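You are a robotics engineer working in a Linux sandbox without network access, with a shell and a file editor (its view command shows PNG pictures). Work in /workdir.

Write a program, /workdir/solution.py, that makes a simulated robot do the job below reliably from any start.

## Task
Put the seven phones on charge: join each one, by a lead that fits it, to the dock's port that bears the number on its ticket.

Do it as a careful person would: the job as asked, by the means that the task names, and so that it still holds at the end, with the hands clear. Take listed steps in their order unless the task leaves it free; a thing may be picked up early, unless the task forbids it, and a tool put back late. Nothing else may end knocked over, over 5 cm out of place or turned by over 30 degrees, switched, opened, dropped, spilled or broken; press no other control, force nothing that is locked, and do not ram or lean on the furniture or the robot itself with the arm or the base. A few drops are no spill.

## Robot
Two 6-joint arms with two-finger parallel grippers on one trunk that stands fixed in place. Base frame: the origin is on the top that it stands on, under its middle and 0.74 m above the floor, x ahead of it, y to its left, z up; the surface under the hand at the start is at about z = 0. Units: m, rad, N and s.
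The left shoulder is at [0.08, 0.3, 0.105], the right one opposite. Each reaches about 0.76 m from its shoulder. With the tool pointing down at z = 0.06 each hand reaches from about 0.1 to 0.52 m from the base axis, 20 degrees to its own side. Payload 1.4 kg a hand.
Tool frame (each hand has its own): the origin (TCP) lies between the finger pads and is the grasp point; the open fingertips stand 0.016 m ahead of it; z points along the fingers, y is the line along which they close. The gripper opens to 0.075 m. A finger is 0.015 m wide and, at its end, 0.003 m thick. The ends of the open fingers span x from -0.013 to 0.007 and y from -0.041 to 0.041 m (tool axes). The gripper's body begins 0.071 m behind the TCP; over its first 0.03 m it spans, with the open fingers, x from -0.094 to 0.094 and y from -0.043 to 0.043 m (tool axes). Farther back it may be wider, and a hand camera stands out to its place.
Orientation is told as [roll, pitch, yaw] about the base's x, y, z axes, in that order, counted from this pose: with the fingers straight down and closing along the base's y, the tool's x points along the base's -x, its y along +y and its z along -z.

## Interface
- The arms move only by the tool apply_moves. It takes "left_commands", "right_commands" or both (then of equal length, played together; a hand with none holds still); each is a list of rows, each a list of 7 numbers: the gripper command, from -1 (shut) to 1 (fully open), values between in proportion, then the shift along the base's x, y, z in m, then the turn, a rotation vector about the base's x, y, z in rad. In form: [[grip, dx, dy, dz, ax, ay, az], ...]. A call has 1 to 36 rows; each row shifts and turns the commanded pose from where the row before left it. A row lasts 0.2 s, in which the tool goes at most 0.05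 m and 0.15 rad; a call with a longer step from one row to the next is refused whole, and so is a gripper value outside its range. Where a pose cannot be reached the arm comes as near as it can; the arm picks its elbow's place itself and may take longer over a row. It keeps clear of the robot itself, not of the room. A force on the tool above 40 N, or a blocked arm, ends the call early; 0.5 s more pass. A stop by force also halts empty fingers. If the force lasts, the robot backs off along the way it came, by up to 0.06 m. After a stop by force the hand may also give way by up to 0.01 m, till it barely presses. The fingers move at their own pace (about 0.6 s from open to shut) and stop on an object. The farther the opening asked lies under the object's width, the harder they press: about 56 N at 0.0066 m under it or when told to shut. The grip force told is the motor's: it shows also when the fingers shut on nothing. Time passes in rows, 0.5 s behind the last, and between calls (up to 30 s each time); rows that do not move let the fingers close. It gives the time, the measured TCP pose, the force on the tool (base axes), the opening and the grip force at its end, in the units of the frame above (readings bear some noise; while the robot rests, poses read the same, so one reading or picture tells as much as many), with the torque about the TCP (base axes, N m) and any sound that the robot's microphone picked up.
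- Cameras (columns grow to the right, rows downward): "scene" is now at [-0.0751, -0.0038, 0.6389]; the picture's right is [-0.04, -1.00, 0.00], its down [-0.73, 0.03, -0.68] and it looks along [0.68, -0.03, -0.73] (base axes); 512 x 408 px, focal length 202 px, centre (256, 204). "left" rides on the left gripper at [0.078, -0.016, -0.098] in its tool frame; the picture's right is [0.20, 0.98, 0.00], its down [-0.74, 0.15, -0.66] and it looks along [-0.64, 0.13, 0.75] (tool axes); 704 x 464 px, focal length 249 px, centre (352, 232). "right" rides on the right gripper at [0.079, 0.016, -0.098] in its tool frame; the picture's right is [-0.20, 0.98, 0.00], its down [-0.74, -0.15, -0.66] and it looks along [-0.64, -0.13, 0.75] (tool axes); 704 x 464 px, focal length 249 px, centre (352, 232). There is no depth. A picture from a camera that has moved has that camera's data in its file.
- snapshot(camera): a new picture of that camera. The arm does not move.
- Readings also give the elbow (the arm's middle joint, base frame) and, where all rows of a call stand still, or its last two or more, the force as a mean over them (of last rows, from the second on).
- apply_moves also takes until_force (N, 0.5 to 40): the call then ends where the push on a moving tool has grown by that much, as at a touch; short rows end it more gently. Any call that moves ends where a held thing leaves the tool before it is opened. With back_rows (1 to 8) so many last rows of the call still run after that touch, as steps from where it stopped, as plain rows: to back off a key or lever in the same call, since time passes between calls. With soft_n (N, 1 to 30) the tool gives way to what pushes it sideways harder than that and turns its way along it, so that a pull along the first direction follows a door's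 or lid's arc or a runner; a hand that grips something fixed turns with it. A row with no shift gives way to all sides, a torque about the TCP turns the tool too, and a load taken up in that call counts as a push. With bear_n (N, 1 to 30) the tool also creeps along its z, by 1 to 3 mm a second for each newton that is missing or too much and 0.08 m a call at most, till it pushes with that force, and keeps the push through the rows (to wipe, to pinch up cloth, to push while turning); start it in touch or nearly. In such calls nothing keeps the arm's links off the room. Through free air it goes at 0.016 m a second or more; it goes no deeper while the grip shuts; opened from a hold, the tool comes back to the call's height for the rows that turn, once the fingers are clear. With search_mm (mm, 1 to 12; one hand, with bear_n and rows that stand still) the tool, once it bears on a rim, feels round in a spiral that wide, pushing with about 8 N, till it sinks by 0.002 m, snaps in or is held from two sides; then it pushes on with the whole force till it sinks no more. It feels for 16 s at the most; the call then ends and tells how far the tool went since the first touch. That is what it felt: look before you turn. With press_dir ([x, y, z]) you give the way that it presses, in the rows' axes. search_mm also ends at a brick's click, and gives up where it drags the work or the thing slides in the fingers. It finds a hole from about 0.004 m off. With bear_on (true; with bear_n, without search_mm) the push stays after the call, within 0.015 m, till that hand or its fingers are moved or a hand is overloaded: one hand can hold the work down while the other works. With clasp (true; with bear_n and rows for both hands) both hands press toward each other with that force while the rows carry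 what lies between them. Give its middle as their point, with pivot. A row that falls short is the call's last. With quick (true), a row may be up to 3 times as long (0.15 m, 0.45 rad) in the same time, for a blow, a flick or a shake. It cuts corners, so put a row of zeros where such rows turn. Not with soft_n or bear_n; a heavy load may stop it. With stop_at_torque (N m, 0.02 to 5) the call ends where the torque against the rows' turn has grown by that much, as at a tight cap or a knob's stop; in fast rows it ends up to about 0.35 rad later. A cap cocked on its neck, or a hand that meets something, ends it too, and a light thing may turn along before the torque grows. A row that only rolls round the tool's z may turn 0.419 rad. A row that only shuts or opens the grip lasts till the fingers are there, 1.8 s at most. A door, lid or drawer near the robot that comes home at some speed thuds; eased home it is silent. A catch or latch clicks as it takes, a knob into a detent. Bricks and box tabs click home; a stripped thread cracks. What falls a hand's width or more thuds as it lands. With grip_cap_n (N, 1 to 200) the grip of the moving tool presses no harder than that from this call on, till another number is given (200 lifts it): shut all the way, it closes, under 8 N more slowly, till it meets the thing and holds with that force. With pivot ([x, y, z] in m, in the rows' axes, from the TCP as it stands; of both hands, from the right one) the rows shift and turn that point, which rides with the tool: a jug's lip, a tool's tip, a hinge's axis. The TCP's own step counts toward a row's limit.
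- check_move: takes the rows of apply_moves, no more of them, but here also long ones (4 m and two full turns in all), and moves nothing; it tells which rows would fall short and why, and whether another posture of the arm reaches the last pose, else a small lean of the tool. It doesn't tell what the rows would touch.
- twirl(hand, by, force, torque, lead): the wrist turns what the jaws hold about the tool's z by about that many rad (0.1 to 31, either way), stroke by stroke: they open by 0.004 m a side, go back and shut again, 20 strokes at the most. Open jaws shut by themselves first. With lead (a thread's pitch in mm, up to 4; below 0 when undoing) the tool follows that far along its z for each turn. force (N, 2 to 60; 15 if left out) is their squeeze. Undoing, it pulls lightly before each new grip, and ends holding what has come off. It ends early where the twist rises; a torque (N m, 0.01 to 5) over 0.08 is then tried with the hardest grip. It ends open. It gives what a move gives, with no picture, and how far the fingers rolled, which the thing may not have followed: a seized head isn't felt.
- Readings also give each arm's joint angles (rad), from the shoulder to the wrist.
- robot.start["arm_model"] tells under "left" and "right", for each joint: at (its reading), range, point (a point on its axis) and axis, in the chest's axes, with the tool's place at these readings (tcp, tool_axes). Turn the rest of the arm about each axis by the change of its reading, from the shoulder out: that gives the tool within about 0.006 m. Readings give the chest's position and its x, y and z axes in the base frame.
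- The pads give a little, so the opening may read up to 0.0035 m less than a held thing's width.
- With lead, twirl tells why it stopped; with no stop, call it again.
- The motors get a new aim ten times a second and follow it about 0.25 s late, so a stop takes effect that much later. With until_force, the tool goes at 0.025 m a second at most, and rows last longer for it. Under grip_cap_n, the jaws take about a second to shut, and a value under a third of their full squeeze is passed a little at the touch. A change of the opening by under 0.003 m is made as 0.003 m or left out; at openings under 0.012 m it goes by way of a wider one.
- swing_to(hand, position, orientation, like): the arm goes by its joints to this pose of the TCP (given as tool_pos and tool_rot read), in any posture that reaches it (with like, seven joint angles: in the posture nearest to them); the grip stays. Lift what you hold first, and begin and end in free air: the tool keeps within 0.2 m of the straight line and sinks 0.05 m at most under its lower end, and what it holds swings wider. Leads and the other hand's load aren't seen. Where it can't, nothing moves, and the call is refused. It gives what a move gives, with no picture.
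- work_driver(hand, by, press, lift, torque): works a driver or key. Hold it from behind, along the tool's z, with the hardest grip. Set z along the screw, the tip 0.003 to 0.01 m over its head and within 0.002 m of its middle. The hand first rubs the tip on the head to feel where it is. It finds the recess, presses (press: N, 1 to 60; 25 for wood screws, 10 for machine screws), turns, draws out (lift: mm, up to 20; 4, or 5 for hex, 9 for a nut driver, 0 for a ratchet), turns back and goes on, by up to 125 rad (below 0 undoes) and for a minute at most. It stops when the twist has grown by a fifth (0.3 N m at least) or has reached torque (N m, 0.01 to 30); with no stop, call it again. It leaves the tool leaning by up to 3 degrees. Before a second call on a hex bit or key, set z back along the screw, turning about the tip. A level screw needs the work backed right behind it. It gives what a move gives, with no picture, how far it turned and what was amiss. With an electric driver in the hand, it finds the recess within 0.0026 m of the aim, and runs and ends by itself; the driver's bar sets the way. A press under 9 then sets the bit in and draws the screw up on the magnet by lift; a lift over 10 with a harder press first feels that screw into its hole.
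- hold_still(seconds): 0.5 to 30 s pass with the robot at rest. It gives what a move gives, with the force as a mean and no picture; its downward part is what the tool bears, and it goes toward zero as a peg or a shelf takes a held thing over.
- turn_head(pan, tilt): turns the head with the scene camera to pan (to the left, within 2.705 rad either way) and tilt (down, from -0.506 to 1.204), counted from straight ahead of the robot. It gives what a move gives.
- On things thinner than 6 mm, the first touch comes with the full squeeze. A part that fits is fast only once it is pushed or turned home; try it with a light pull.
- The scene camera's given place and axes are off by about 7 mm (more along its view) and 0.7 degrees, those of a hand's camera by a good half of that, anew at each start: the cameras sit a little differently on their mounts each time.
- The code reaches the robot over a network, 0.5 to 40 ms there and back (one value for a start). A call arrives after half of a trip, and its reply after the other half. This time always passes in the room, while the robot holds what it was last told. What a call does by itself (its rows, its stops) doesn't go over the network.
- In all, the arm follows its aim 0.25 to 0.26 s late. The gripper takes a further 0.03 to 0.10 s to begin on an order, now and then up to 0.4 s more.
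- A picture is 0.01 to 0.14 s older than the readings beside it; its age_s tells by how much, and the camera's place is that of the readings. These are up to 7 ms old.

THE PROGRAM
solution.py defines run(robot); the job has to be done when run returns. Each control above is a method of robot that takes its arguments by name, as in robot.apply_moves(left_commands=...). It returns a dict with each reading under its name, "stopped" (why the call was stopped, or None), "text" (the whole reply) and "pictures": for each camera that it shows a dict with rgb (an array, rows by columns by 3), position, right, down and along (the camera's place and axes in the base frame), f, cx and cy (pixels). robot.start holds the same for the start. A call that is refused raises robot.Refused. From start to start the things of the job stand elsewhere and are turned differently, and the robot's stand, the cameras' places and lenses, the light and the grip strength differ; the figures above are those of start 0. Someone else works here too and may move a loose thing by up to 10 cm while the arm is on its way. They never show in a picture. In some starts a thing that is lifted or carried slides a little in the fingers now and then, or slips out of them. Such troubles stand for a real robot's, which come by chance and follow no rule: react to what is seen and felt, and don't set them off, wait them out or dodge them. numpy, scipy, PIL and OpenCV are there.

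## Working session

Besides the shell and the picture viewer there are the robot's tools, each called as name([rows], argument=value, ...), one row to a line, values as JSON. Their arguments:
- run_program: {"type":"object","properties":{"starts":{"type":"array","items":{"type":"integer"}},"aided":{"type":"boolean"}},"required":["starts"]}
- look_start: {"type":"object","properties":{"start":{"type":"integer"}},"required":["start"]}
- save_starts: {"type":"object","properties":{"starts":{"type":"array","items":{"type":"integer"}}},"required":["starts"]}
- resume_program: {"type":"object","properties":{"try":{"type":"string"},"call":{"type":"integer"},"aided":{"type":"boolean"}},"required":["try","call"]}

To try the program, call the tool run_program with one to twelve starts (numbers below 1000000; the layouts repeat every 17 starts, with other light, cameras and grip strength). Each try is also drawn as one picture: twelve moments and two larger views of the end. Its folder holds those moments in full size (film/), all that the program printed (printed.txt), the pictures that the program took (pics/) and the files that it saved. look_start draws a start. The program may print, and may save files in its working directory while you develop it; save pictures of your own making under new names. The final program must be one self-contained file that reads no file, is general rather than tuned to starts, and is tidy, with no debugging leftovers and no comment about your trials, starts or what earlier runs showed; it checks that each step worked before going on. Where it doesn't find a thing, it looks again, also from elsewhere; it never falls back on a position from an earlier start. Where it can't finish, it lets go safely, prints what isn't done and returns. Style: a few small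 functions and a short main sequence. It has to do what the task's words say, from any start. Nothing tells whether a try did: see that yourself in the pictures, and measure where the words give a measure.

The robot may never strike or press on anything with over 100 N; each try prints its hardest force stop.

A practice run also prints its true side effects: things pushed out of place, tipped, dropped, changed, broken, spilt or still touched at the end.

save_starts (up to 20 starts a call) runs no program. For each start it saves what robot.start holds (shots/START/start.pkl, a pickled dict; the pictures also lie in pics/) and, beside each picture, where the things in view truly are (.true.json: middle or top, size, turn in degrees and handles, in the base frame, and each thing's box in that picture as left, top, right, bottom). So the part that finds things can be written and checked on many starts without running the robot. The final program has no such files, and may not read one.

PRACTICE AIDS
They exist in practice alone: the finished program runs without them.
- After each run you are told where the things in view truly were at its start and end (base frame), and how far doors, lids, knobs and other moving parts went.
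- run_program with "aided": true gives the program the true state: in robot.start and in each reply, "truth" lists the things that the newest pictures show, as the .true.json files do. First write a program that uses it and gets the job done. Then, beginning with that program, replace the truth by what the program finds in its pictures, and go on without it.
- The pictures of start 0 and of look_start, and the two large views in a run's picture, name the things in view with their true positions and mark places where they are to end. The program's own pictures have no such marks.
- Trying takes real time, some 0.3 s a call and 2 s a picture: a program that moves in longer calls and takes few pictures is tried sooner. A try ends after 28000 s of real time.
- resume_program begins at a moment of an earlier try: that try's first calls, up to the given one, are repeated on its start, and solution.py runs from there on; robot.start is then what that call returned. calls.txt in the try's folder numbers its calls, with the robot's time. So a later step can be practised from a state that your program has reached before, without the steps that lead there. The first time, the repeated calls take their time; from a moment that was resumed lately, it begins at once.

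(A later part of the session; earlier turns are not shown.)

```bash
cd /workdir; wc p1.py p2.py; cat p1.py
```

```text
  461  2907 22517 p1.py
  720  4301 36053 p2.py
 1181  7208 58570 total
"""Put seven phones on charge: join each, by a lead that fits, to the port named on its ticket.

Places are in the dock's frame: x into the dock from its face, y to the left, z up from the table.
The dock is the landmark by which every hand picture tells where the hand truly is.
A plug's frame lies in the middle of its body's front, with x along the pin.
"""
from collections import Counter, namedtuple
from functools import partial
from itertools import product

import cv2
import numpy as np
from numpy.linalg import inv, norm, solve
from scipy.optimize import linear_sum_assignment
from scipy.spatial.distance import cdist
from scipy.spatial.transform import Rotation

MM = 0.001
PITCH = 0.088
PORT_Y = (3.5 - np.arange(8)) * PITCH
PHONE_Y = (3 - np.arange(7)) * PITCH
OVERHANG = 0.013
CABLE = 0.0038
GOOD_FIT = 0.75

Kind = namedtuple("Kind", "length width height pin hole_width hole_height socket_z ticket_z")
KINDS = {
    "wide": Kind(0.026, 0.016, 0.008, 0.009, 0.0136, 0.0058, 0.0217, None),
    "slim": Kind(0.022, 0.012, 0.007, 0.006, 0.0090, 0.0030, 0.0644, 0.0686),
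    "round": Kind(0.022, 0.009, 0.009, 0.010, 0.0057, 0.0057, 0.0664, 0.0726),
}
# Red, green and blue as shares of the table's, which takes out the light and the camera's cast.
METAL = np.array([0.84, 1.0, 1.36])
COLOURS = {"black": (0.31, 0.38, 0.52), "grey": (0.88, 1.07, 1.52), "white": (1.32, 1.58, 2.14),
           "red": (1.11, 0.44, 0.55), "yellow": (1.3, 1.31, 0.52), "green": (0.37, 1.0, 0.82),
           "blue": (0.33, 0.64, 1.6)}

DOWN = np.diag([-1.0, 1.0, -1.0, 1.0])
# A finger's corners in the tool's frame, with y counted from its pad.
FINGER = MM * np.array([(x, y, z) for z, xs, thick in ((16, (-8, 4), 2.5), (-34, (-54, 7), 20), (-64, (-63, 7), 20))
                        for x in xs for y in (0, thick)])
PALM = MM * np.array([(x, y, z) for x in (-63, 14) for y in (-40, 40) for z in (-66, -100)])
SEEN_TIP = MM * np.array([3, 1.6, 14.5])


# ---------------------------------------------------------------- geometry

def pose(position=(0, 0, 0), turn=(0, 0, 0)):
    T = np.eye(4)
    T[:3, :3] = Rotation.from_rotvec(turn).as_matrix()
    T[:3, 3] = position
    return T


def shift(x=0.0, y=0.0, z=0.0):
    return pose((x, y, z))


def turn_of(T):
    return Rotation.from_matrix(T[:3, :3]).as_rotvec()


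def heading(T):
    return np.arctan2(T[1, 0], T[0, 0])


def place(T, points):
    return np.asarray(points) @ T[:3, :3].T + T[:3, 3]


def gap(goal, T):
    """The shift and turn that take T to the goal."""
    return np.r_[goal[:3, 3] - T[:3, 3], turn_of(goal[:3, :3] @ T[:3, :3].T)]


def nudge(T, step):
    return pose(T[:3, 3] + step[:3], step[3:]) @ shift(*-T[:3, 3]) @ T


def spread(metres, radians):
    return np.diag(np.repeat([metres, radians], 3) ** 2)


def grid(*axes):
    return np.stack(np.meshgrid(*axes, indexing="ij"), -1).squeeze()


def span(first_mm, last_mm, step_mm=0.25):
    return MM * np.linspace(first_mm, last_mm, round(abs(last_mm - first_mm) / step_mm) + 1)


def fingers(opening):
    return [(FINGER + (0, opening / 2, 0)) * (1, side, 1) for side in (1, -1)]


def corners(x0, x1, width, height):
    return grid((x0, x1), (-width / 2, width / 2), (-height / 2, height / 2)).reshape(-1, 3)


# ---------------------------------------------------------------- pictures

def blur(image, sigma):
    return cv2.GaussianBlur(np.float32(image), (0, 0), sigma)


def sample(image, pixels):
    flat = np.float32(pixels).reshape(-1, 2)
    rows = np.pad(flat, ((0, -len(flat) % 1024), (0, 0))).reshape(-1, 1024, 2)
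    values = cv2.remap(image, rows, None, cv2.INTER_CUBIC, borderMode=cv2.BORDER_REPLICATE)
    return values.reshape(-1, *image.shape[2:])[:len(flat)].reshape(pixels.shape[:-1] + image.shape[2:])


def hull_mask(shape, pixels):
    outline = cv2.convexHull(np.int32(np.rint(pixels * 16)))
    return cv2.fillConvexPoly(np.zeros(shape, np.uint8), outline, 1, shift=4)


class View:
    """A picture; those of the hand cameras, which hang upside down, are turned upright."""

    def __init__(self, picture, way=-1):
        self.rgb = np.ascontiguousarray(picture["rgb"][::way, ::way], np.float32)
        self.grey = self.rgb.mean(2)
        self.hidden = np.zeros(self.grey.shape, np.uint8)
        self.focal, self.centre = picture["f"], np.array([picture["cx"], picture["cy"]]) - 0.5
        axes = np.column_stack([way * picture["right"], way * picture["down"], picture["along"]])
        self.camera = pose(picture["position"], turn_of(axes))

    def project(self, points):
        return points[..., :2] / np.maximum(points[..., 2:], 0.01) * self.focal + self.centre

    def pixels(self, points):
        return self.project(place(inv(self.camera), points))

    def hide(self, points):
        """Leave out what a convex body covers; its corners are given in the camera's frame."""
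        self.hidden |= cv2.dilate(hull_mask(self.grey.shape, self.project(points)), disc(2))

    def shows(self, pixels):
        inside = ((pixels > 3) & (pixels < np.array(self.grey.shape[::-1]) - 4)).all(-1)
        return inside & (sample(self.hidden, pixels) == 0)

    def normals(self, edges):
        """Where edge points lie in the picture, and the way across each to its bright side."""
        at = self.pixels(edges[:, :3])
        along, bright = (self.pixels(edges[:, :3] + 1e-4 * edges[:, i:i + 3]) - at for i in (3, 6))
        across = along[:, ::-1] * (-1, 1) / (norm(along, axis=1, keepdims=True) + 1e-12)
        return at, across * np.sign((across * bright).sum(1, keepdims=True))


# ---------------------------------------------------------------- the dock

def edge_line(start, end, count, bright):
    """Rows of a point, the way along the edge and the way to its bright side."""
    points = np.linspace(start, end, count + 2)[1:-1]
    return np.hstack([points, np.tile(np.r_[(end - start) / norm(end - start), bright / norm(bright)], (count, 1))])


def edge_frame(middle, half_a, half_b, count, bright_inside):
    middle, a, b = np.array([middle, half_a, half_b])
    return np.vstack([edge_line(middle + out - along, middle + out + along, count, -out if bright_inside else out)
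                      for out, along in ((a, b), (-a, b), (b, a), (-b, a))])


def socket_pose(kind, y):
    return shift(0 if kind == "wide" else -OVERHANG, y, KINDS[kind].socket_z)


def socket_edges(kind, y):
    middle, half_y, half_z = socket_pose(kind, y)[:3, 3], KINDS[kind].hole_width / 2, KINDS[kind].hole_height / 2
    if kind == "round":
        out = np.array([(0, np.cos(a), np.sin(a)) for a in np.arange(14) * np.pi / 7])
        return np.hstack([middle + half_y * out, np.cross(out, (1, 0, 0)), out])
    return edge_frame(middle, (0, half_y, 0), (0, 0, half_z), 4, False)


class Dock:
    """The edges of the dock's number plates, ports, phone sockets and tickets."""

    def __init__(self):
        self.pose = np.eye(4)
        self.kinds = ["slim"] * len(PHONE_Y)
        self.filled = {}

    def edges(self, eye_z=1.0):
        parts = [edge_frame((0, y + 0.0078, 0.0234), (0, 0.0243, 0), (0, 0, 0.0199), 9, True) for y in PORT_Y]
        parts += [edge_frame((0.0275, y, KINDS[kind].ticket_z), (0.0185, 0, 0), (0, 0.0185, 0), 7, True)
                  for kind, y in zip(self.kinds, PHONE_Y) if eye_z > KINDS[kind].ticket_z + 0.02]
        sockets = [("wide", y) for y in PORT_Y] + list(zip(self.kinds, PHONE_Y))
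        return np.vstack(parts + [socket_edges(kind, y) for kind, y in sockets if y not in self.filled])

    def clearance(self, points):
        """How near the points come to the dock, its phones and the plugs that are in, and how near to their cables."""
        x, z, back = points[:, 0], points[:, 2], span(5, 85, 10)
        hard, soft = [np.maximum(-x, z - 0.06).min(), np.maximum(-OVERHANG - x, abs(z - 0.069) - 0.011).min()], [1]
        droop = 1 - (np.maximum(back - 0.025, 0) / 0.11) ** 1.5
        for y, kind in self.filled.items():
            lead = place(socket_pose(kind, y), grid(-back, 0, 0))
            gaps = cdist(points, np.c_[lead[:, :2], lead[:, 2] * droop]).min(0)
            hard.append(gaps[:3].min() - 0.008)
            soft.append(gaps.min() - 0.003)
        return min(hard), min(soft)

    def leads_between(self, *ys):
        """The heights of the leads that hang between these places."""
        return [KINDS[kind].socket_z for y, kind in self.filled.items() if min(ys) - 0.01 < y < max(ys) + 0.01]


def best_camera(view, edges, trials):
    """Of the trial camera poses, the one that lays the edges best on the picture's."""
    slope = np.dstack(np.gradient(blur(np.log(view.grey + 15), 2.0))[::-1])
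    slope = slope * (view.hidden == 0)[..., None] / (norm(slope, axis=2, keepdims=True) + 0.02)
    across = view.normals(edges)[1]
    scores = []
    for part in np.array_split(inv(trials), len(trials) // 500 + 1):
        at = view.project(edges[:, :3] @ part[:, :3, :3].transpose(0, 2, 1) + part[:, None, :3, 3])
        scores.append(((sample(slope, at) * across).sum(2) * view.shows(at)).sum(1))
    return trials[np.concatenate(scores).argmax()]


def find_edges(image, at, across, reach):
    """How far across each point the nearest rise in brightness lies, and how far to trust it."""
    steps = np.arange(-reach - 1, reach + 1.01, 0.5)
    profile = sample(image, at[:, None] + steps[:, None] * across[:, None])
    rise = profile[:, 2:] - profile[:, :-2]
    peak = 1 + (rise[:, 1:-1] * np.exp(-0.3 * (steps[2:-2] / reach) ** 2)).argmax(1)
    row = np.arange(len(peak))
    before, top, after = (rise[row, peak + i] for i in (-1, 0, 1))
    between = np.clip((before - after) / np.minimum(2 * (before - 2 * top + after), -1e-6), -1, 1)
    return steps[peak + 1] + 0.5 * between, np.clip(top / (profile[row, peak + 1] + 15) / 0.05 - 0.3, 0, 1)


def fit_camera(view, edges, guess, doubt):
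    """Refine the view's camera pose on the edges; gives its covariance and the share of edges that agree."""
    image, prior = blur(view.grey, 0.7), inv(doubt)
    for reach in (8, 6, 4, 3, 2, 1.5, 1.5):
        seen = edges[view.shows(view.pixels(edges[:, :3]))]
        if len(seen) < 50:
            return doubt, 0
        at, across = view.normals(seen)
        offset, trust = find_edges(image, at, across, reach)
        moved = [view.project(place(inv(nudge(view.camera, step)), seen[:, :3])) for step in 1e-5 * np.eye(6)]
        slope = ((moved - at) * across).sum(2).T / 1e-5
        step = np.zeros(6)
        for _ in range(6):
            weight = trust / (1 + ((offset - slope @ step) / (0.3 * reach)) ** 2) ** 2 / (0.5 * reach) ** 2
            information = slope.T * weight @ slope + prior
            step = solve(information, slope.T @ (weight * offset) - prior @ gap(view.camera, guess))
        view.camera = nudge(view.camera, step)
    return inv(information), np.mean((abs(offset - slope @ step) < 0.7) & (trust > 0.3))


def find_dock(view, edges):
    """The dock's rough pose in the base frame, from the scene camera."""
    camera = view.camera
    spots = grid(np.arange(0.36, 0.56, 0.006), np.arange(-0.24, 0.24, 0.008), np.arange(-0.15, 0.16, 0.025))
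    view.camera = shift(-0.46) @ camera
    trials = inv([pose((x, y, 0), (0, 0, yaw)) for x, y, yaw in spots.reshape(-1, 3)]) @ camera
    return camera @ inv(best_camera(view, edges[::3], trials))


def aim_camera(view, edges, steps=3):
    """Turn the view's camera to where it fits the edges best, by at most so many steps of three pixels."""
    angles = 0.012 * np.arange(-steps, steps + 1)
    turns = grid(angles, angles, angles[1::2]).reshape(-1, 3)
    view.camera = best_camera(view, edges[::2], view.camera @ np.array([pose(turn=turn) for turn in turns]))


def search_camera(view, edges):
    """Place a camera whose guess may be many degrees off. The ports repeat, so the guess settles which is which."""
    guess, fits = view.camera, {}
    for offset in 0.015 * np.vstack([np.zeros(3), np.eye(3), -np.eye(3)]):
        view.camera = shift(*offset) @ guess
        aim_camera(view, edges, 13)
        for _ in range(4):
            share = fit_camera(view, edges, view.camera, spread(0.03, 0.1))[1]
            view.camera = shift(y=PITCH * np.round((guess - view.camera)[1, 3] / PITCH)) @ view.camera
        fits[share] = view.camera
        if share > GOOD_FIT:
            break
    view.camera = fits[max(fits)]


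def miscount(views, edges):
    """The ports repeat, so all the views may lie one port off; gives the shift that sets them right."""
    def agreement(offset):
        count = 0
        for view in views:
            at, across = view.normals(edges - offset * np.eye(9)[1])
            away, trust = find_edges(blur(view.grey, 0.7), at, across, 1.5)
            count += np.where((abs(away) < 1) & (trust > 0.3), 1, -1) @ view.shows(at)
        return count

    return shift(y=max((0, PITCH, -PITCH), key=agreement))


def patches(views, points):
    """The grey values at the points in each view that shows them all, the nearest view first."""
    views = sorted(views, key=lambda view: norm(view.camera[:3, 3] - points[0, 0]))
    return [sample(view.grey, view.pixels(points)) for view in views if view.shows(view.pixels(points)).all()]


def read_tickets(views, kinds):
    """For each phone the y of the port whose number looks like the one on its ticket."""
    tickets = [patches(views, (0, y, KINDS[kind].ticket_z) + grid(span(38.5, 10), span(13, -13), 0))
               for kind, y in zip(kinds, PHONE_Y)]
    plates = [patches(views, grid(0, y + span(30, 10), span(36, 11)).swapaxes(0, 1)) for y in PORT_Y]
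    if not all(tickets + plates):
        return None
    scores = np.array([[max(cv2.matchTemplate(a, b, cv2.TM_CCOEFF_NORMED).max() for a in ticket for b in plate)
                        for plate in plates] for ticket in tickets])
    phones, ports = linear_sum_assignment(-scores)
    DEBUG.update(scores=scores)  # dev
    return PORT_Y[ports] if scores[phones, ports].min() > 0.6 else None


def read_socket(views, y):
    """Whether the phone at y has a slim or a round socket: a dark hole in a light rim."""
    dy, dz = grid(np.arange(-7, 7.1, 0.25), np.arange(-3.5, 3.6, 0.25)).transpose(2, 0, 1)
    outside = {"slim": np.maximum(abs(dy) - 4.5, abs(dz) - 1.5), "round": np.hypot(dy, dz) - 2.85}
    scores = {}
    for kind, beyond in outside.items():
        hole, rim = beyond < -0.3, (beyond > 0.1) & (beyond < 1.2)
        template = np.float32(rim / rim.sum() - hole / hole.sum())
        around = place(socket_pose(kind, y), MM * grid(0, np.arange(-8.5, 8.6, 0.25), np.arange(-5, 5.1, 0.25)))
        scores[kind] = sum(cv2.matchTemplate(np.log(patch + 30), template, cv2.TM_CCORR).max()
                           for patch in patches(views, around)[:3])
    DEBUG.setdefault("sock", []).append(scores)  # dev
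    return max(scores, key=scores.get) if all(scores.values()) else None


# ---------------------------------------------------------------- plugs

Sighting = namedtuple("Sighting", "quality colour kind pose cable room roundness")
POSSIBLE, LIKELY, SURE = 0.35, 0.65, 0.95


def colour_gap(image, colour, darkest, brightest):
    """How far each pixel is from the colour under any light in that range."""
    light = np.clip(image @ colour / (colour @ colour), darkest, brightest)
    return norm(image - light[..., None] * colour, axis=-1)


def colour_name(colour):
    gaps = {name: norm(np.log(colour / known)) for name, known in COLOURS.items()}
    return min(gaps, key=gaps.get) if min(gaps.values()) < 0.55 else None


def window(image, spot, radius):
    return image[spot[0] - radius:spot[0] + radius + 1, spot[1] - radius:spot[1] + radius + 1]


def disc(radius):
    return cv2.getStructuringElement(cv2.MORPH_ELLIPSE, (2 * radius + 1,) * 2)


class TableMap:
    """A view redrawn as from above, a pixel to the millimetre, with colours as shares of the table's."""

    def __init__(self, view):
        self.eye = view.camera[:3, 3]
        self.origin = np.array([-0.42, self.eye[1] - 0.36, 0.0045])
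        points = self.origin + MM * grid(np.arange(470), np.arange(720), 0)
        at = view.pixels(points)
        self.shown = view.shows(at) & (norm(points - self.eye, axis=2) < 2.8 * self.eye[2])
        known = self.shown & np.pad(np.ones((370, 620), bool), 50)
        rgb = np.maximum(sample(view.rgb, at), 0) + 8
        usual = np.median(rgb[known], axis=0)
        bare = (known & (colour_gap(rgb / usual, np.ones(3), 0.6, 1.5) < 0.09))[..., None].repeat(3, 2)
        table = (blur(rgb * bare, 10) + 0.02 * usual) / (blur(bare, 10) + 0.02)
        self.colour = np.where(known[..., None], rgb / table, 1)
        self.cover = colour_gap(self.colour, np.ones(3), 0.72, 1.15)

    def values(self, image, points):
        return sample(image, (points[..., :2] - self.origin[:2])[..., ::-1] / MM)

    def room(self, spot, own, cable):
        """A function that tells how far points lie from all things but this plug and its cable."""
        free = np.uint8(blur(self.cover, 0.8) < 0.2)
        free[-53:] = window(free, spot, 46)[own] = 1
        cv2.polylines(free, [np.int32([(T[:3, 3] - self.origin)[1::-1] / MM for T in cable])], False, 1, 10)
        distance = cv2.distanceTransform(cv2.morphologyEx(free, cv2.MORPH_CLOSE, disc(1)), cv2.DIST_L2, 5)
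        return partial(self.values, MM * np.where(self.shown, distance, np.minimum(distance, 15)))

    def trace(self, start, colour):
        """Poses 5 mm apart along the cable that runs back from the start."""
        likeness = np.float32(np.minimum(self.cover, 0.3) - np.minimum(colour_gap(self.colour, colour, 0.4, 1.1), 0.5))
        poses, ray = [start], grid(span(-2, -16, 2), 0, 0)
        for _ in range(19):
            bends = [poses[-1] @ pose(turn=(0, 0, bend)) for bend in np.linspace(-0.4, 0.4, 9)]
            poses.append(max(bends, key=lambda T: self.values(likeness, place(T, ray)).sum()) @ shift(-0.005))
        return poses

    def outline(self, points, corner, size):
        """Where a convex body covers the map, in the square window at that corner."""
        rays = points - self.eye
        flat = self.eye + rays * (self.origin[2] - self.eye[2]) / rays[:, 2:]
        return hull_mask((size, size), ((flat - self.origin)[:, :2] / MM - corner)[:, ::-1]) > 0

    def parts(self, kind, plug, spot, radius):
        """Masks of a plug's top, whole body, pin and cable."""
        length, width, height, pin, pin_width, pin_height = KINDS[kind][:6]
        box = corners(0.7 * MM - length, -0.7 * MM, width - 1.4 * MM, height - MM)
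        top, body, nose, tail = (self.outline(place(plug, points), spot - radius, 2 * radius + 1) for points in (
            box[1::2] * (1, 0.6, 1), box, corners(0, pin - 0.5 * MM, pin_width - 2 * MM, pin_height - 1.5 * MM),
            corners(-length - 0.016, -length, 0.003, 0.002)))
        return top, body, nose & ~body, tail & ~body

    def evidence(self, spot, colour):
        """How much more each pixel round the spot looks like the plug's top, side and pin than like anything else."""
        around, other = window(self.colour, spot, 46), np.minimum(window(self.cover, spot, 46), 0.3)
        top, side, metal = (colour_gap(around, *shades) for shades in (
            (colour, 0.85, 1.15), (colour, 0.4, 1.1), (METAL, 0.4, 0.9)))
        rivals = ((top, np.minimum(other, metal + 0.1)), (side, other), (metal, np.minimum(other, top + 0.1)))
        return np.float32(np.dstack([np.tanh(3 * (rival - own) / (rival + own + 0.02)) for own, rival in rivals]))

    def match(self, evidence, kind, spot):
        """The score and pose of the best plug of this kind whose body lies about at that pixel."""
        def attempt(yaw):
            plug = pose(self.origin + MM * np.r_[spot, 0], (0, 0, yaw)) @ shift(KINDS[kind].length / 2)
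            top, body, nose, tail = self.parts(kind, plug, spot, 34)
            scores = cv2.matchTemplate(evidence, np.float32(np.dstack([top, body & ~top | tail, nose])), cv2.TM_CCORR)
            best = np.exp((scores - scores.max()) / 4)
            offset = (np.indices(scores.shape) * best).sum((1, 2)) / best.sum() - 12
            return scores.max(), yaw, shift(*offset * MM) @ plug

        rough = max(map(attempt, np.arange(24) * np.pi / 12))[1]
        return max(map(attempt, rough + np.arange(-4, 5) * 0.04))[::2]

    def sightings(self, wanted):
        """The plugs of the kinds wanted for each colour; the thickest spots that are not table are tried first."""
        solid = np.uint8(blur(self.cover, 0.8) > 0.17)
        untried = 1 - cv2.dilate(cv2.erode(solid, disc(17)), disc(30))
        for _ in range(60):
            depth = blur(cv2.distanceTransform(solid, cv2.DIST_L2, 5), 1) * untried
            if depth.max() < 3.8:
                return
            spot = np.array(np.unravel_index(depth.argmax(), depth.shape))
            window(untried, spot, 5)[:] = 0
            slant = (self.origin[:2] + MM * spot - self.eye[:2]) / self.eye[2]
            colour = np.median(window(self.colour, spot + np.int32(3 * slant), 2), axis=(0, 1))
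            if not wanted.get(name := colour_name(colour)):
                continue
            evidence = self.evidence(spot, colour)
            fits = {kind: self.match(evidence, kind, spot) for kind in wanted[name]}
            kind = max(fits, key=lambda kind: fits[kind][0] + 75 * (kind == "wide"))
            plug = fits[kind][1]
            top, body, nose, tail = self.parts(kind, plug, spot, 46)
            near, far = (cv2.dilate(np.uint8(body | nose | tail), disc(radius)) > 0 for radius in (2, 5))
            filled, wired, spilt = ((evidence[part, 1] > 0).mean() for part in (body, tail, far & ~near))
            tipped, hidden = (evidence[nose, 2] > 0).sum() / (nose.sum() + 1), 1 - window(self.shown, spot, 46)[far].mean()
            remote = norm(plug[:3, 3] - self.eye) + norm(np.log(colour / COLOURS[name]))
            quality = 0.32 + filled + 0.35 * tipped + 0.25 * wired - 2.5 * spilt - hidden - 1.2 * remote
            DEBUG.update(fits=fits, quality=(filled, spilt, wired, tipped, hidden, remote))  # dev
            if quality > LIKELY:
                window(solid, spot, 46)[near] = 0
            if quality > POSSIBLE:
                cable = self.trace(plug @ shift(-KINDS[kind].length), colour)
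                yield Sighting(quality, name, kind, plug, cable, self.room(spot, near, cable),
                               fits["round"][0] - fits["slim"][0] if kind != "wide" else 0)
DEBUG = {}  # dev
```

```bash
cd /workdir; sed -n 1,420p p2.py
```

```text
# ---------------------------------------------------------------- the arms

JOINTS = [0, 1, 3, 4, 5, 6]
STIFFNESS = np.array([80, 80, 80, 10, 10, 10.0])
FULL_OPENING = 0.075
TRAVEL_Z = 0.105
TIP = (0, 0, 0.016)
FIRST_DOUBT = np.diag([0.05] * 6 + [0.01] * 3) ** 2


def hand_at(tip, yaw=0.0, tilt=0.2):
    """The tool's pose with the fingertips at that point, leaning forward by the tilt."""
    return pose(tip, (0, 0, yaw)) @ pose(turn=(0, -tilt, 0)) @ DOWN @ inv(pose(TIP))


class Chain:
    """An arm's kinematics in the base frame."""

    def __init__(self, start, side):
        model, chest = start["arm_model"][side], np.array(start["chest position"])
        self.rest, self.limits, points, axes = (np.array(model[key])[JOINTS] for key in ("at", "range", "point", "axis"))
        self.points, self.axes = points + chest, axes / norm(axes, axis=1, keepdims=True)
        self.tool = pose(model["tcp"] + chest, turn_of(np.array(model["tool_axes"]).T))

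    def forward(self, angles, held=np.eye(4)):
        """The pose of what the tool holds, and its Jacobian."""
        T, points, axes = np.eye(4), [], []
        for point, axis, angle in zip(self.points, self.axes, angles - self.rest):
            points.append(place(T, point))
            axes.append(T[:3, :3] @ axis)
            T = T @ pose(point, axis * angle) @ shift(*-point)
        T = T @ self.tool @ held
        return T, np.hstack([np.cross(axes, T[:3, 3] - points), axes]).T

    def inverse(self, goal, angles):
        for _ in range(40):
            T, jacobian = self.forward(angles)
            step = solve(jacobian.T @ jacobian + 1e-5 * np.eye(6), jacobian.T @ gap(goal, T))
            angles = angles + step / max(1, abs(step).max() / 0.3)
            if abs(step).max() < 1e-5:
                break
        return angles


class Arm:
    """An arm that learns from each picture of the dock how far its joints truly lie from their readings."""

    def __init__(self, robot, side, dock):
        self.robot, self.side, self.dock = robot, side, dock
        self.sign = 1 if side == "left" else -1
        self.chain = Chain(robot.start, side)
        self.angles = self.chain.rest
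        self.given_mount = self.mount = inv(self.chain.tool) @ View(robot.start["pictures"][side]).camera
        self.bias, self.doubt = np.zeros(9), FIRST_DOUBT.copy()
        self.opening, self.heard = FULL_OPENING, set()
        self.read(robot.start)

    def read(self, reply):
        turn = Rotation.from_euler("xyz", reply[self.side + "_tool_rot"]).as_rotvec()
        angles = self.chain.inverse(pose(reply[self.side + "_tool_pos"], turn) @ DOWN, self.angles)
        self.doubt[:6, :6] += np.diag(0.002 ** 2 + (0.02 * (angles - self.angles)) ** 2)
        self.angles, self.width = angles, reply[self.side + "_grip_width"]
        self.stopped = bool(reply.get("stopped")) or "out of reach" in reply.get("text", "")
        self.heard |= {sound for sound in ("snap", "pop") if sound in reply.get("text", "")}
        for line in extra(reply): note("!!", self.side, line[:170])  # dev

    def base(self):
        return inv(self.dock.pose) @ shift(*self.bias[6:])

    def tool(self):
        return self.base() @ self.chain.forward(self.angles + self.bias[:6])[0]

    def tip(self):
        return place(self.tool(), TIP)

    def jacobian(self, angles, held):
        """How what the tool holds moves with the joints and with the base's place, in the dock's axes."""
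        jacobian = np.hstack([self.chain.forward(angles + self.bias[:6], held)[1], np.eye(6, 3)])
        return np.kron(np.eye(2), self.base()[:3, :3]) @ jacobian

    def angles_for(self, tool):
        return self.chain.inverse(inv(self.base()) @ tool, self.chain.rest) - self.bias[:6]

    def reaches(self, tool):
        """Whether the joints can take this pose, with the camera clear of the arm's own foot."""
        x, y, z = (inv(self.base()) @ tool @ self.mount)[:3, 3] - self.chain.points[0] * (1, 1, 0)
        if x < 0.092 and abs(y) < 0.135 and z < 0.16:
            return False
        angles = self.angles_for(tool)
        miss = gap(tool, self.base() @ self.chain.forward(angles + self.bias[:6])[0])
        low, high = self.chain.limits.T
        return norm(miss) < 1e-3 and (angles > low + (0.1, 0.1, 0.45, 0.1, 0.2, 0.1)).all() and (angles < high - 0.1).all()

    def send(self, path, pace=0.035, rest=1, **options):
        """Shift the command in straight lines as from the pose of the first joint readings through the others."""
        grip, rows = 2 * self.opening / FULL_OPENING - 1, []
        poses = [self.chain.forward(angles)[0] for angles in path]
        for step in map(gap, poses[1:], poses):
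            count = 1 + int(max(norm(step[:3]), norm(step[3:]) / 3.5) / pace)
            rows += [[grip, *map(float, step / count)]] * count
        rows += [[grip] + [0.0] * 6] * rest
        for first in range(0, len(rows), 36):
            self.read(self.robot.apply_moves(**{self.side + "_commands": rows[first:first + 36]}, **options))
            if self.stopped:
                break

    def move(self, *tools, **how):
        self.send([self.angles, *map(self.angles_for, tools)], **how)

    def lower(self, depth):
        self.move(shift(z=-depth) @ self.tool(), pace=0.002 if depth < 0.01 else 0.004)

    def grip(self, opening, force=200):
        self.opening = float(opening)
        self.send([], grip_cap_n=force)

    def raised(self, tool):
        """The pose at travelling height over this one, drawn back from the phones."""
        x, y, z = place(tool, TIP)
        return hand_at((np.clip(x, -0.17, -0.06), y, max(z, TRAVEL_Z)), heading(tool @ DOWN), 0.4)

    def travel(self, *tools):
        self.move(self.raised(self.tool()), self.raised(tools[0]), *tools)

    def park(self):
        spot = inv(self.dock.pose) @ hand_at((0.25, 0.33 * self.sign, 0.17), tilt=0.3)
        if norm(gap(spot, self.tool())[:3]) > 0.04:
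            self.move(*[self.raised(self.tool())] * int(self.tool()[2, 3] < 0.09), spot)

    def snapshot(self):
        view = View(self.robot.snapshot(camera=self.side)["pictures"][self.side])
        self.angles = view.angles = self.chain.inverse(view.camera @ inv(self.given_mount), self.angles)
        return view

    def locate(self, view):
        """Place the view's camera by the dock, and correct the joints' bias by it as a Kalman filter does."""
        def attempt(doubt, search):
            view.camera, expected = guess, slope @ doubt @ slope.T + spread(0.0002, 0.0005)
            search(view, edges)
            left, share = fit_camera(view, edges, guess, expected)
            gain = doubt @ slope.T @ inv(expected)
            return share, view.camera, self.bias + gain @ gap(view.camera, guess), doubt - gain @ (expected - left) @ gain.T

        for part in [PALM, *fingers(self.width)]:
            view.hide(place(inv(self.mount), part))
        guess = self.base() @ self.chain.forward(view.angles + self.bias[:6], self.mount)[0]
        slope, edges = self.jacobian(view.angles, self.mount), self.dock.edges(guess[2, 3])
        best = (0.45, guess, self.bias, self.doubt)
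        for doubt, search, margin in ((self.doubt, aim_camera, 0), (self.doubt + FIRST_DOUBT, search_camera, 0.05)):
            if best[0] < GOOD_FIT and (fit := attempt(doubt, search))[0] > best[0] + margin:
                best = fit
                if margin: note("  wide search")  # dev
        view.camera, self.bias, self.doubt = best[1:]
        note("  look", self.side, round(best[0], 2), show(gap(view.camera, guess)))  # dev
        keep(self, view)  # dev
        return view

    def look(self):
        return self.locate(self.snapshot())

    def calibrate(self, views):
        """Find the camera's true place on the hand from where it sees the open fingertips."""
        view, brightest = views[0], np.max([view.grey for view in views], 0)
        rows, sides = [], []
        for side in (1, -1):
            tip = (SEEN_TIP + (0, self.width / 2, 0)) * (1, side, 1)
            around = view.project(place(inv(self.given_mount), tip)) + grid(span(-30, 30), span(-45, 25)) / MM
            patch = sample(brightest, around)
            labels = cv2.connectedComponents(np.uint8(patch < np.percentile(patch, (5, 60)).mean()))[1]
            finger = around[labels == 1 + np.bincount(labels.ravel(), minlength=2)[1:].argmax()]
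            end = finger[finger[:, 1] > finger[:, 1].max() - 2].mean(0)
            ray = self.given_mount[:3, :3] @ np.r_[(end - view.centre) / view.focal, 1]
            rows.append(np.eye(3) - np.outer(ray, ray) / (ray @ ray))
            sides.append(rows[-1] @ tip)
        self.mount = pose(solve(sum(rows), sum(sides)), turn_of(self.given_mount))
        note("mount", self.side, show(gap(self.mount, self.given_mount)))  # dev

    def outline(self, opening):
        """Points all over the fingers, the gripper's body and the camera, in the tool's frame."""
        blades = [np.linspace(finger[:8], finger[4:], 8).reshape(-1, 2, 2, 3) for finger in fingers(opening)]
        parts = [np.linspace(blade[:, 0], blade[:, 1], 6) for blade in blades]
        parts.append(grid(span(-80, 10, 15), span(-50, 50, 10), span(-71, -101, 15)))
        parts.append(place(self.mount, grid(span(-22, 22, 11), span(-22, 22, 11), span(-25, 0, 12.5))))
        return np.vstack([part.reshape(-1, 3) for part in parts])


# ---------------------------------------------------------------- plugging in

# At this tilt the fingers' front edges stand upright, and so clear the phones.
UPRIGHT = 0.72
# Spots round the socket's mouth at which the pin is tried, as y and z.
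PECKS = MM * np.array([(0, 0), (0, 0), (0, 1.8), (0, -1.8), (2, 0), (-2, 0), (0, 0)])
# Ever harder pushes: how far the command leads the hand, and the push's lean in y and z, which frees a pin that binds.
PUSHES = [(0.04, 0, 0), (0.066, 0, 0), (0.086, 0, 0), (0.103, 0, 0), (0.107, 0, -0.15), (0.107, 0.15, -0.05),
          (0.107, -0.15, -0.05), (0.111, 0, -0.3), (0.113, 0, 0)]


class Thrust:
    """Strokes of a held plug at its socket. Each takes the same run-up, so that friction holds
    the joints back by the same amount every time, and that amount can be learnt."""

    def __init__(self, arm, pin, socket):
        self.arm, self.pin, self.socket = arm, pin, socket
        self.aim, self.mouth = arm.angles, arm.angles_for(socket @ inv(pin))
        self.jacobian = arm.jacobian(self.mouth, pin)[:, :6]
        self.drift = MM * np.array([-0.3 * arm.sign, -1.3])

    def at(self, x, y=0.0, z=0.0):
        """The joints' aim that brings the pin to this place, counted from the socket's mouth."""
        return self.mouth + solve(self.jacobian, (x, y, z, 0, 0, 0))

    def strain(self, lead, *lean):
        """How far beyond their places the soft joints must aim to push the pin straight ahead."""
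        give = (1, *lean) @ self.jacobian[:3] / STIFFNESS
        return give * lead / norm(self.arm.chain.forward(self.mouth)[1][:3] @ give)

    def go(self, *path):
        """Take the joints' aim along this path; gives where the pin is then seen."""
        self.arm.send([self.aim, *path], pace=0.006, rest=0)
        self.aim = self.arm.angles if self.arm.stopped else path[-1]
        self.arm.look()
        note("   go", round(1e3 * norm(gap(self.arm.chain.forward(path[-1])[0], self.arm.chain.forward(self.arm.angles)[0])[:3])), show(gap(self.arm.tool() @ self.pin, self.socket)), "true", true_gap(self.socket), force_now(self.arm))  # dev
        return gap(self.arm.tool() @ self.pin, self.socket)

    def practise(self):
        """Make strokes that end short of the socket, till two of them end where they should."""
        hits, x = 0, -0.012
        for _ in range(7):
            error = self.go(self.at(x - 0.02), self.at(x)) - (x, 0, 0, 0, 0, 0)
            hits = hits + 1 if norm(error[:3]) < 2.5 * MM else 0
            self.mouth, x = self.mouth - solve(self.jacobian, error) / (1 + 0.7 * hits), -0.006
            if hits == 2 or self.arm.stopped or norm(error[:3]) > 0.025:
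                break
        return hits > 0

    def press(self, spot, length):
        """Touch at this spot, and push harder and harder while the pin sinks in.
        The plug is home if it snapped, or if it sank all the way and then stays under a light pull."""
        self.arm.heard.discard("snap")
        strain = self.strain(0.012, 0, 0)
        approach = [self.at(x, *spot - self.drift) for x in MM * np.array([-20, -3, 0, 2])]
        seen = [self.go(*approach, approach[-1] + strain)[:3]]
        self.drift += 0.6 * np.clip(seen[0][1:] - spot, -3 * MM, 3 * MM)
        for push in PUSHES:
            stalled = len(seen) > 2 and seen[-1][0] < min(seen[-3][0] + 0.6 * MM, seen[0][0] + 2 * MM)
            if "snap" in self.arm.heard or self.arm.stopped or stalled:
                break
            strain = self.strain(*push)
            seen.append(self.go(self.at(*seen[-1] + (2 * MM, 0, 0)) + strain)[:3])
        self.ease(seen[-1], strain)
        if "snap" in self.arm.heard:
            return True
        sunk = seen[-1][0] > length + max(-2 * MM, seen[0][0] - 2.5 * MM)
        if sunk: note("  sunk without snap")  # dev
        return sunk and self.go(self.at(*seen[-1] - (0.02, 0, 0)))[0] > seen[-1][0] - 3 * MM

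    def press_again(self):
        strain = self.strain(0.105, 0, 0)
        self.ease(self.go(*(self.at(2 * MM) + share * strain for share in (0.4, 0.7, 1)))[:3], strain)

    def ease(self, where, strain):
        if not self.arm.stopped:
            self.go(*(self.at(*where) + share * strain for share in (0.7, 0.4, 0.1)))


def holds(arm, kind):
    return abs(arm.width + 1.1 * MM - KINDS[kind].width) < 0.9 * MM


def carry(arm, *tools):
    """Move in short legs; where the lead holds the hand back, slacken it and give False."""
    lag = np.zeros(6)
    for tool in tools:
        start = arm.tool()
        whole = gap(tool, start)
        for share in np.linspace(0, 1, 2 + int(norm(whole[:3]) / 0.04))[1:]:
            goal = nudge(start, share * whole)
            arm.move(goal, pace=0.02, rest=0)
            lag += gap(goal, arm.tool())
            note("   lag", show(lag))  # dev
            if arm.stopped:
                return False
            if norm(lag[:3]) > 0.025:
                arm.move(nudge(arm.tool(), -lag))
                return False
    return True


def ferry(arm, goal):
    """Lift what the hand holds, and carry it to the goal over the leads that hang between."""
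    start, end = arm.tip(), place(goal, TIP)
    heights = arm.dock.leads_between(start[1], end[1])
    over = [shift(*(-0.1, y, max(heights) + 0.02) - end) @ goal for y in (start[1], end[1]) if heights]
    return carry(arm, shift(np.clip(-0.065 - start[0], -0.03, 0), 0, 0.018) @ arm.tool()) and carry(arm, *over, goal)


def nose_height(view, plug, kind, colour):
    """How far above its expected place the top front edge of a plug shows against the table.
    The plug's pose is given in the camera's frame."""
    heights = span(-9, 19)
    strip = sample(view.rgb, view.project(place(plug, grid(0, span(-2, 2), KINDS[kind].height / 2 + heights))))
    table = np.median(view.rgb[len(view.rgb) // 2::4, ::4], axis=(0, 1))
    shades = np.log((np.maximum(strip.mean(0), 0) + 8) / (table + 8))
    windows = np.lib.stride_tricks.sliding_window_view(shades, 25, axis=0)
    step = (windows[..., 8:12].mean(2) - windows[..., 13:17].mean(2)) @ np.log(0.55 * np.array(COLOURS[colour]))
    bare = 1 / (1 + (windows[..., 16:].std(1).mean(1) / 0.04) ** 4)
    return heights[12 + np.argmax(step * bare * (1 + np.exp(-(heights[12:-12] / MM - 1) ** 2 / 12)))]


def pin_in_hand(arm, held, plug):
    """Bring the held plug before its socket; gives its pin's pose in the tool's frame, or None if it does not get there.
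    A cable behind it can mislead the eye, so an odd height is measured again over other ground."""
    stops, heights = [hand_at((x, plug.lane, z), tilt=0.3) for x, z in ((-0.1, 0.045), (-0.12, 0.045), (-0.11, 0.028))], []
    if not (ferry(arm, stops[0]) or ferry(arm, stops[0])):
        return None
    for stop in stops:
        if heights and not carry(arm, stop) or not holds(arm, plug.kind):
            return None
        heights.append(nose_height(arm.look(), inv(arm.mount) @ held, plug.kind, plug.colour))
        note("  nose", round(heights[-1] * 1000, 1), "width", arm.width, "true", true_held(arm, held))  # dev
        if abs(heights[-1] - 0.6 * MM) < MM:
            break
    height = min(heights, key=abs)
    return held @ shift(KINDS[plug.kind].pin, 0.4 * MM * arm.sign, 0.3 * MM + 0.8 * height * (abs(height) < 3.4 * MM))


def plug_in(arm, held, plug):
    """Carry the held plug to its socket and seat it."""
    pin = pin_in_hand(arm, held, plug)
    if pin is None or not carry(arm, shift(-0.04, 0, 0.004) @ plug.socket @ inv(pin)):
        return False
    arm.look()
    thrust = Thrust(arm, pin, plug.socket)
    for count, spot in enumerate(PECKS * (arm.sign, 1)):
        if not holds(arm, plug.kind) or (count == 0 or arm.stopped) and not thrust.practise():
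            break
        note("  peck", spot * 1000)  # dev
        if thrust.press(spot, KINDS[plug.kind].pin):
            return True
    return False


def press_home(arm, plug):
    """Take hold of a plug that was put in and push it home again; False if it is no longer there."""
    length, width = KINDS[plug.kind][:2]
    hand = hand_at(place(plug.socket, (0.002 - length, 0, -MM)), tilt=UPRIGHT)
    arm.opening = width + 0.014
    arm.travel(shift(-0.016, 0, 0.025) @ hand)
    for near in (shift(-0.008, 0, 0.008) @ hand, hand, hand, hand):
        arm.look()
        if norm(gap(hand, arm.tool())[:3]) < 1.5 * MM:
            break
        arm.move(near, pace=0.004, rest=0)
    note("  astride", show(gap(arm.tool(), hand)), "true", true_gap(plug.socket))  # dev
    arm.grip(0)
    arm.look()
    note("  gripped", show(gap(arm.tool(), hand)), arm.width, "true", true_gap(plug.socket))  # dev
    if abs(arm.width - width) > 3 * MM:
        return False
    Thrust(arm, inv(arm.tool()) @ plug.socket, plug.socket).press_again()
    return True


def let_go(arm):
    arm.grip(max(arm.width + 0.011, 0.016))
    clear = shift(-0.015, 0, 0.03) @ arm.tool()
    arm.move(clear, arm.raised(clear), rest=0)


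# ---------------------------------------------------------------- the job

MOST_STEPS = 130
HIGHEST_HOLD = 0.0058


class Grasp(namedtuple("Grasp", "arm spot back width yaw tilt")):
    """A hold so far behind the plug's front: on its body, or beyond that on its cable."""

    def hand(self, height):
        return hand_at((*self.spot[:2, 3], height), heading(self.spot) + self.yaw, self.tilt)

    def on_body(self):
        return self.width > CABLE

    def can_insert(self):
        return self.on_body() and self.tilt == UPRIGHT and abs(self.yaw) < 1


class Plug:
    """One end of a lead."""

    def __init__(self, colour, kind):
        self.colour, self.kind = colour, kind
        self.pose = self.cable = self.room = self.socket = self.mate = None
        self.quality, self.roundness, self.weight = LIKELY, 0.0, 1e-9
        self.seated = self.checked = self.askew = False
        self.tries = self.misses = self.checks = 0
        self.moves_for = Counter()

    @property
    def lane(self):
        return self.socket[1, 3]

    def middle(self):
        return place(self.socket if self.seated or self.pose is None else self.pose, (-0.015, 0, 0))

    def would_cover(self, x, y):
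        """Whether the spot lies before this plug's socket, and near its cable, which bends toward the other end."""
        cable_y = np.interp(x, (-0.2, -0.04), ((self.lane + self.mate.middle()[1]) / 2, self.lane))
        return max(abs(y - self.lane), abs(y - cable_y)) < 0.03


def close_on(grasp, opening, flatten):
    """Lower the open fingers to the table and shut them; they spread if they come to stand on something.
    To flatten a plug whose cable lifts its tail, they first pinch it lightly and take it down with them."""
    arm = grasp.arm
    arm.move(grasp.hand(0.011), grasp.hand(0.008 * flatten), pace=0.003, rest=0)
    if flatten:
```

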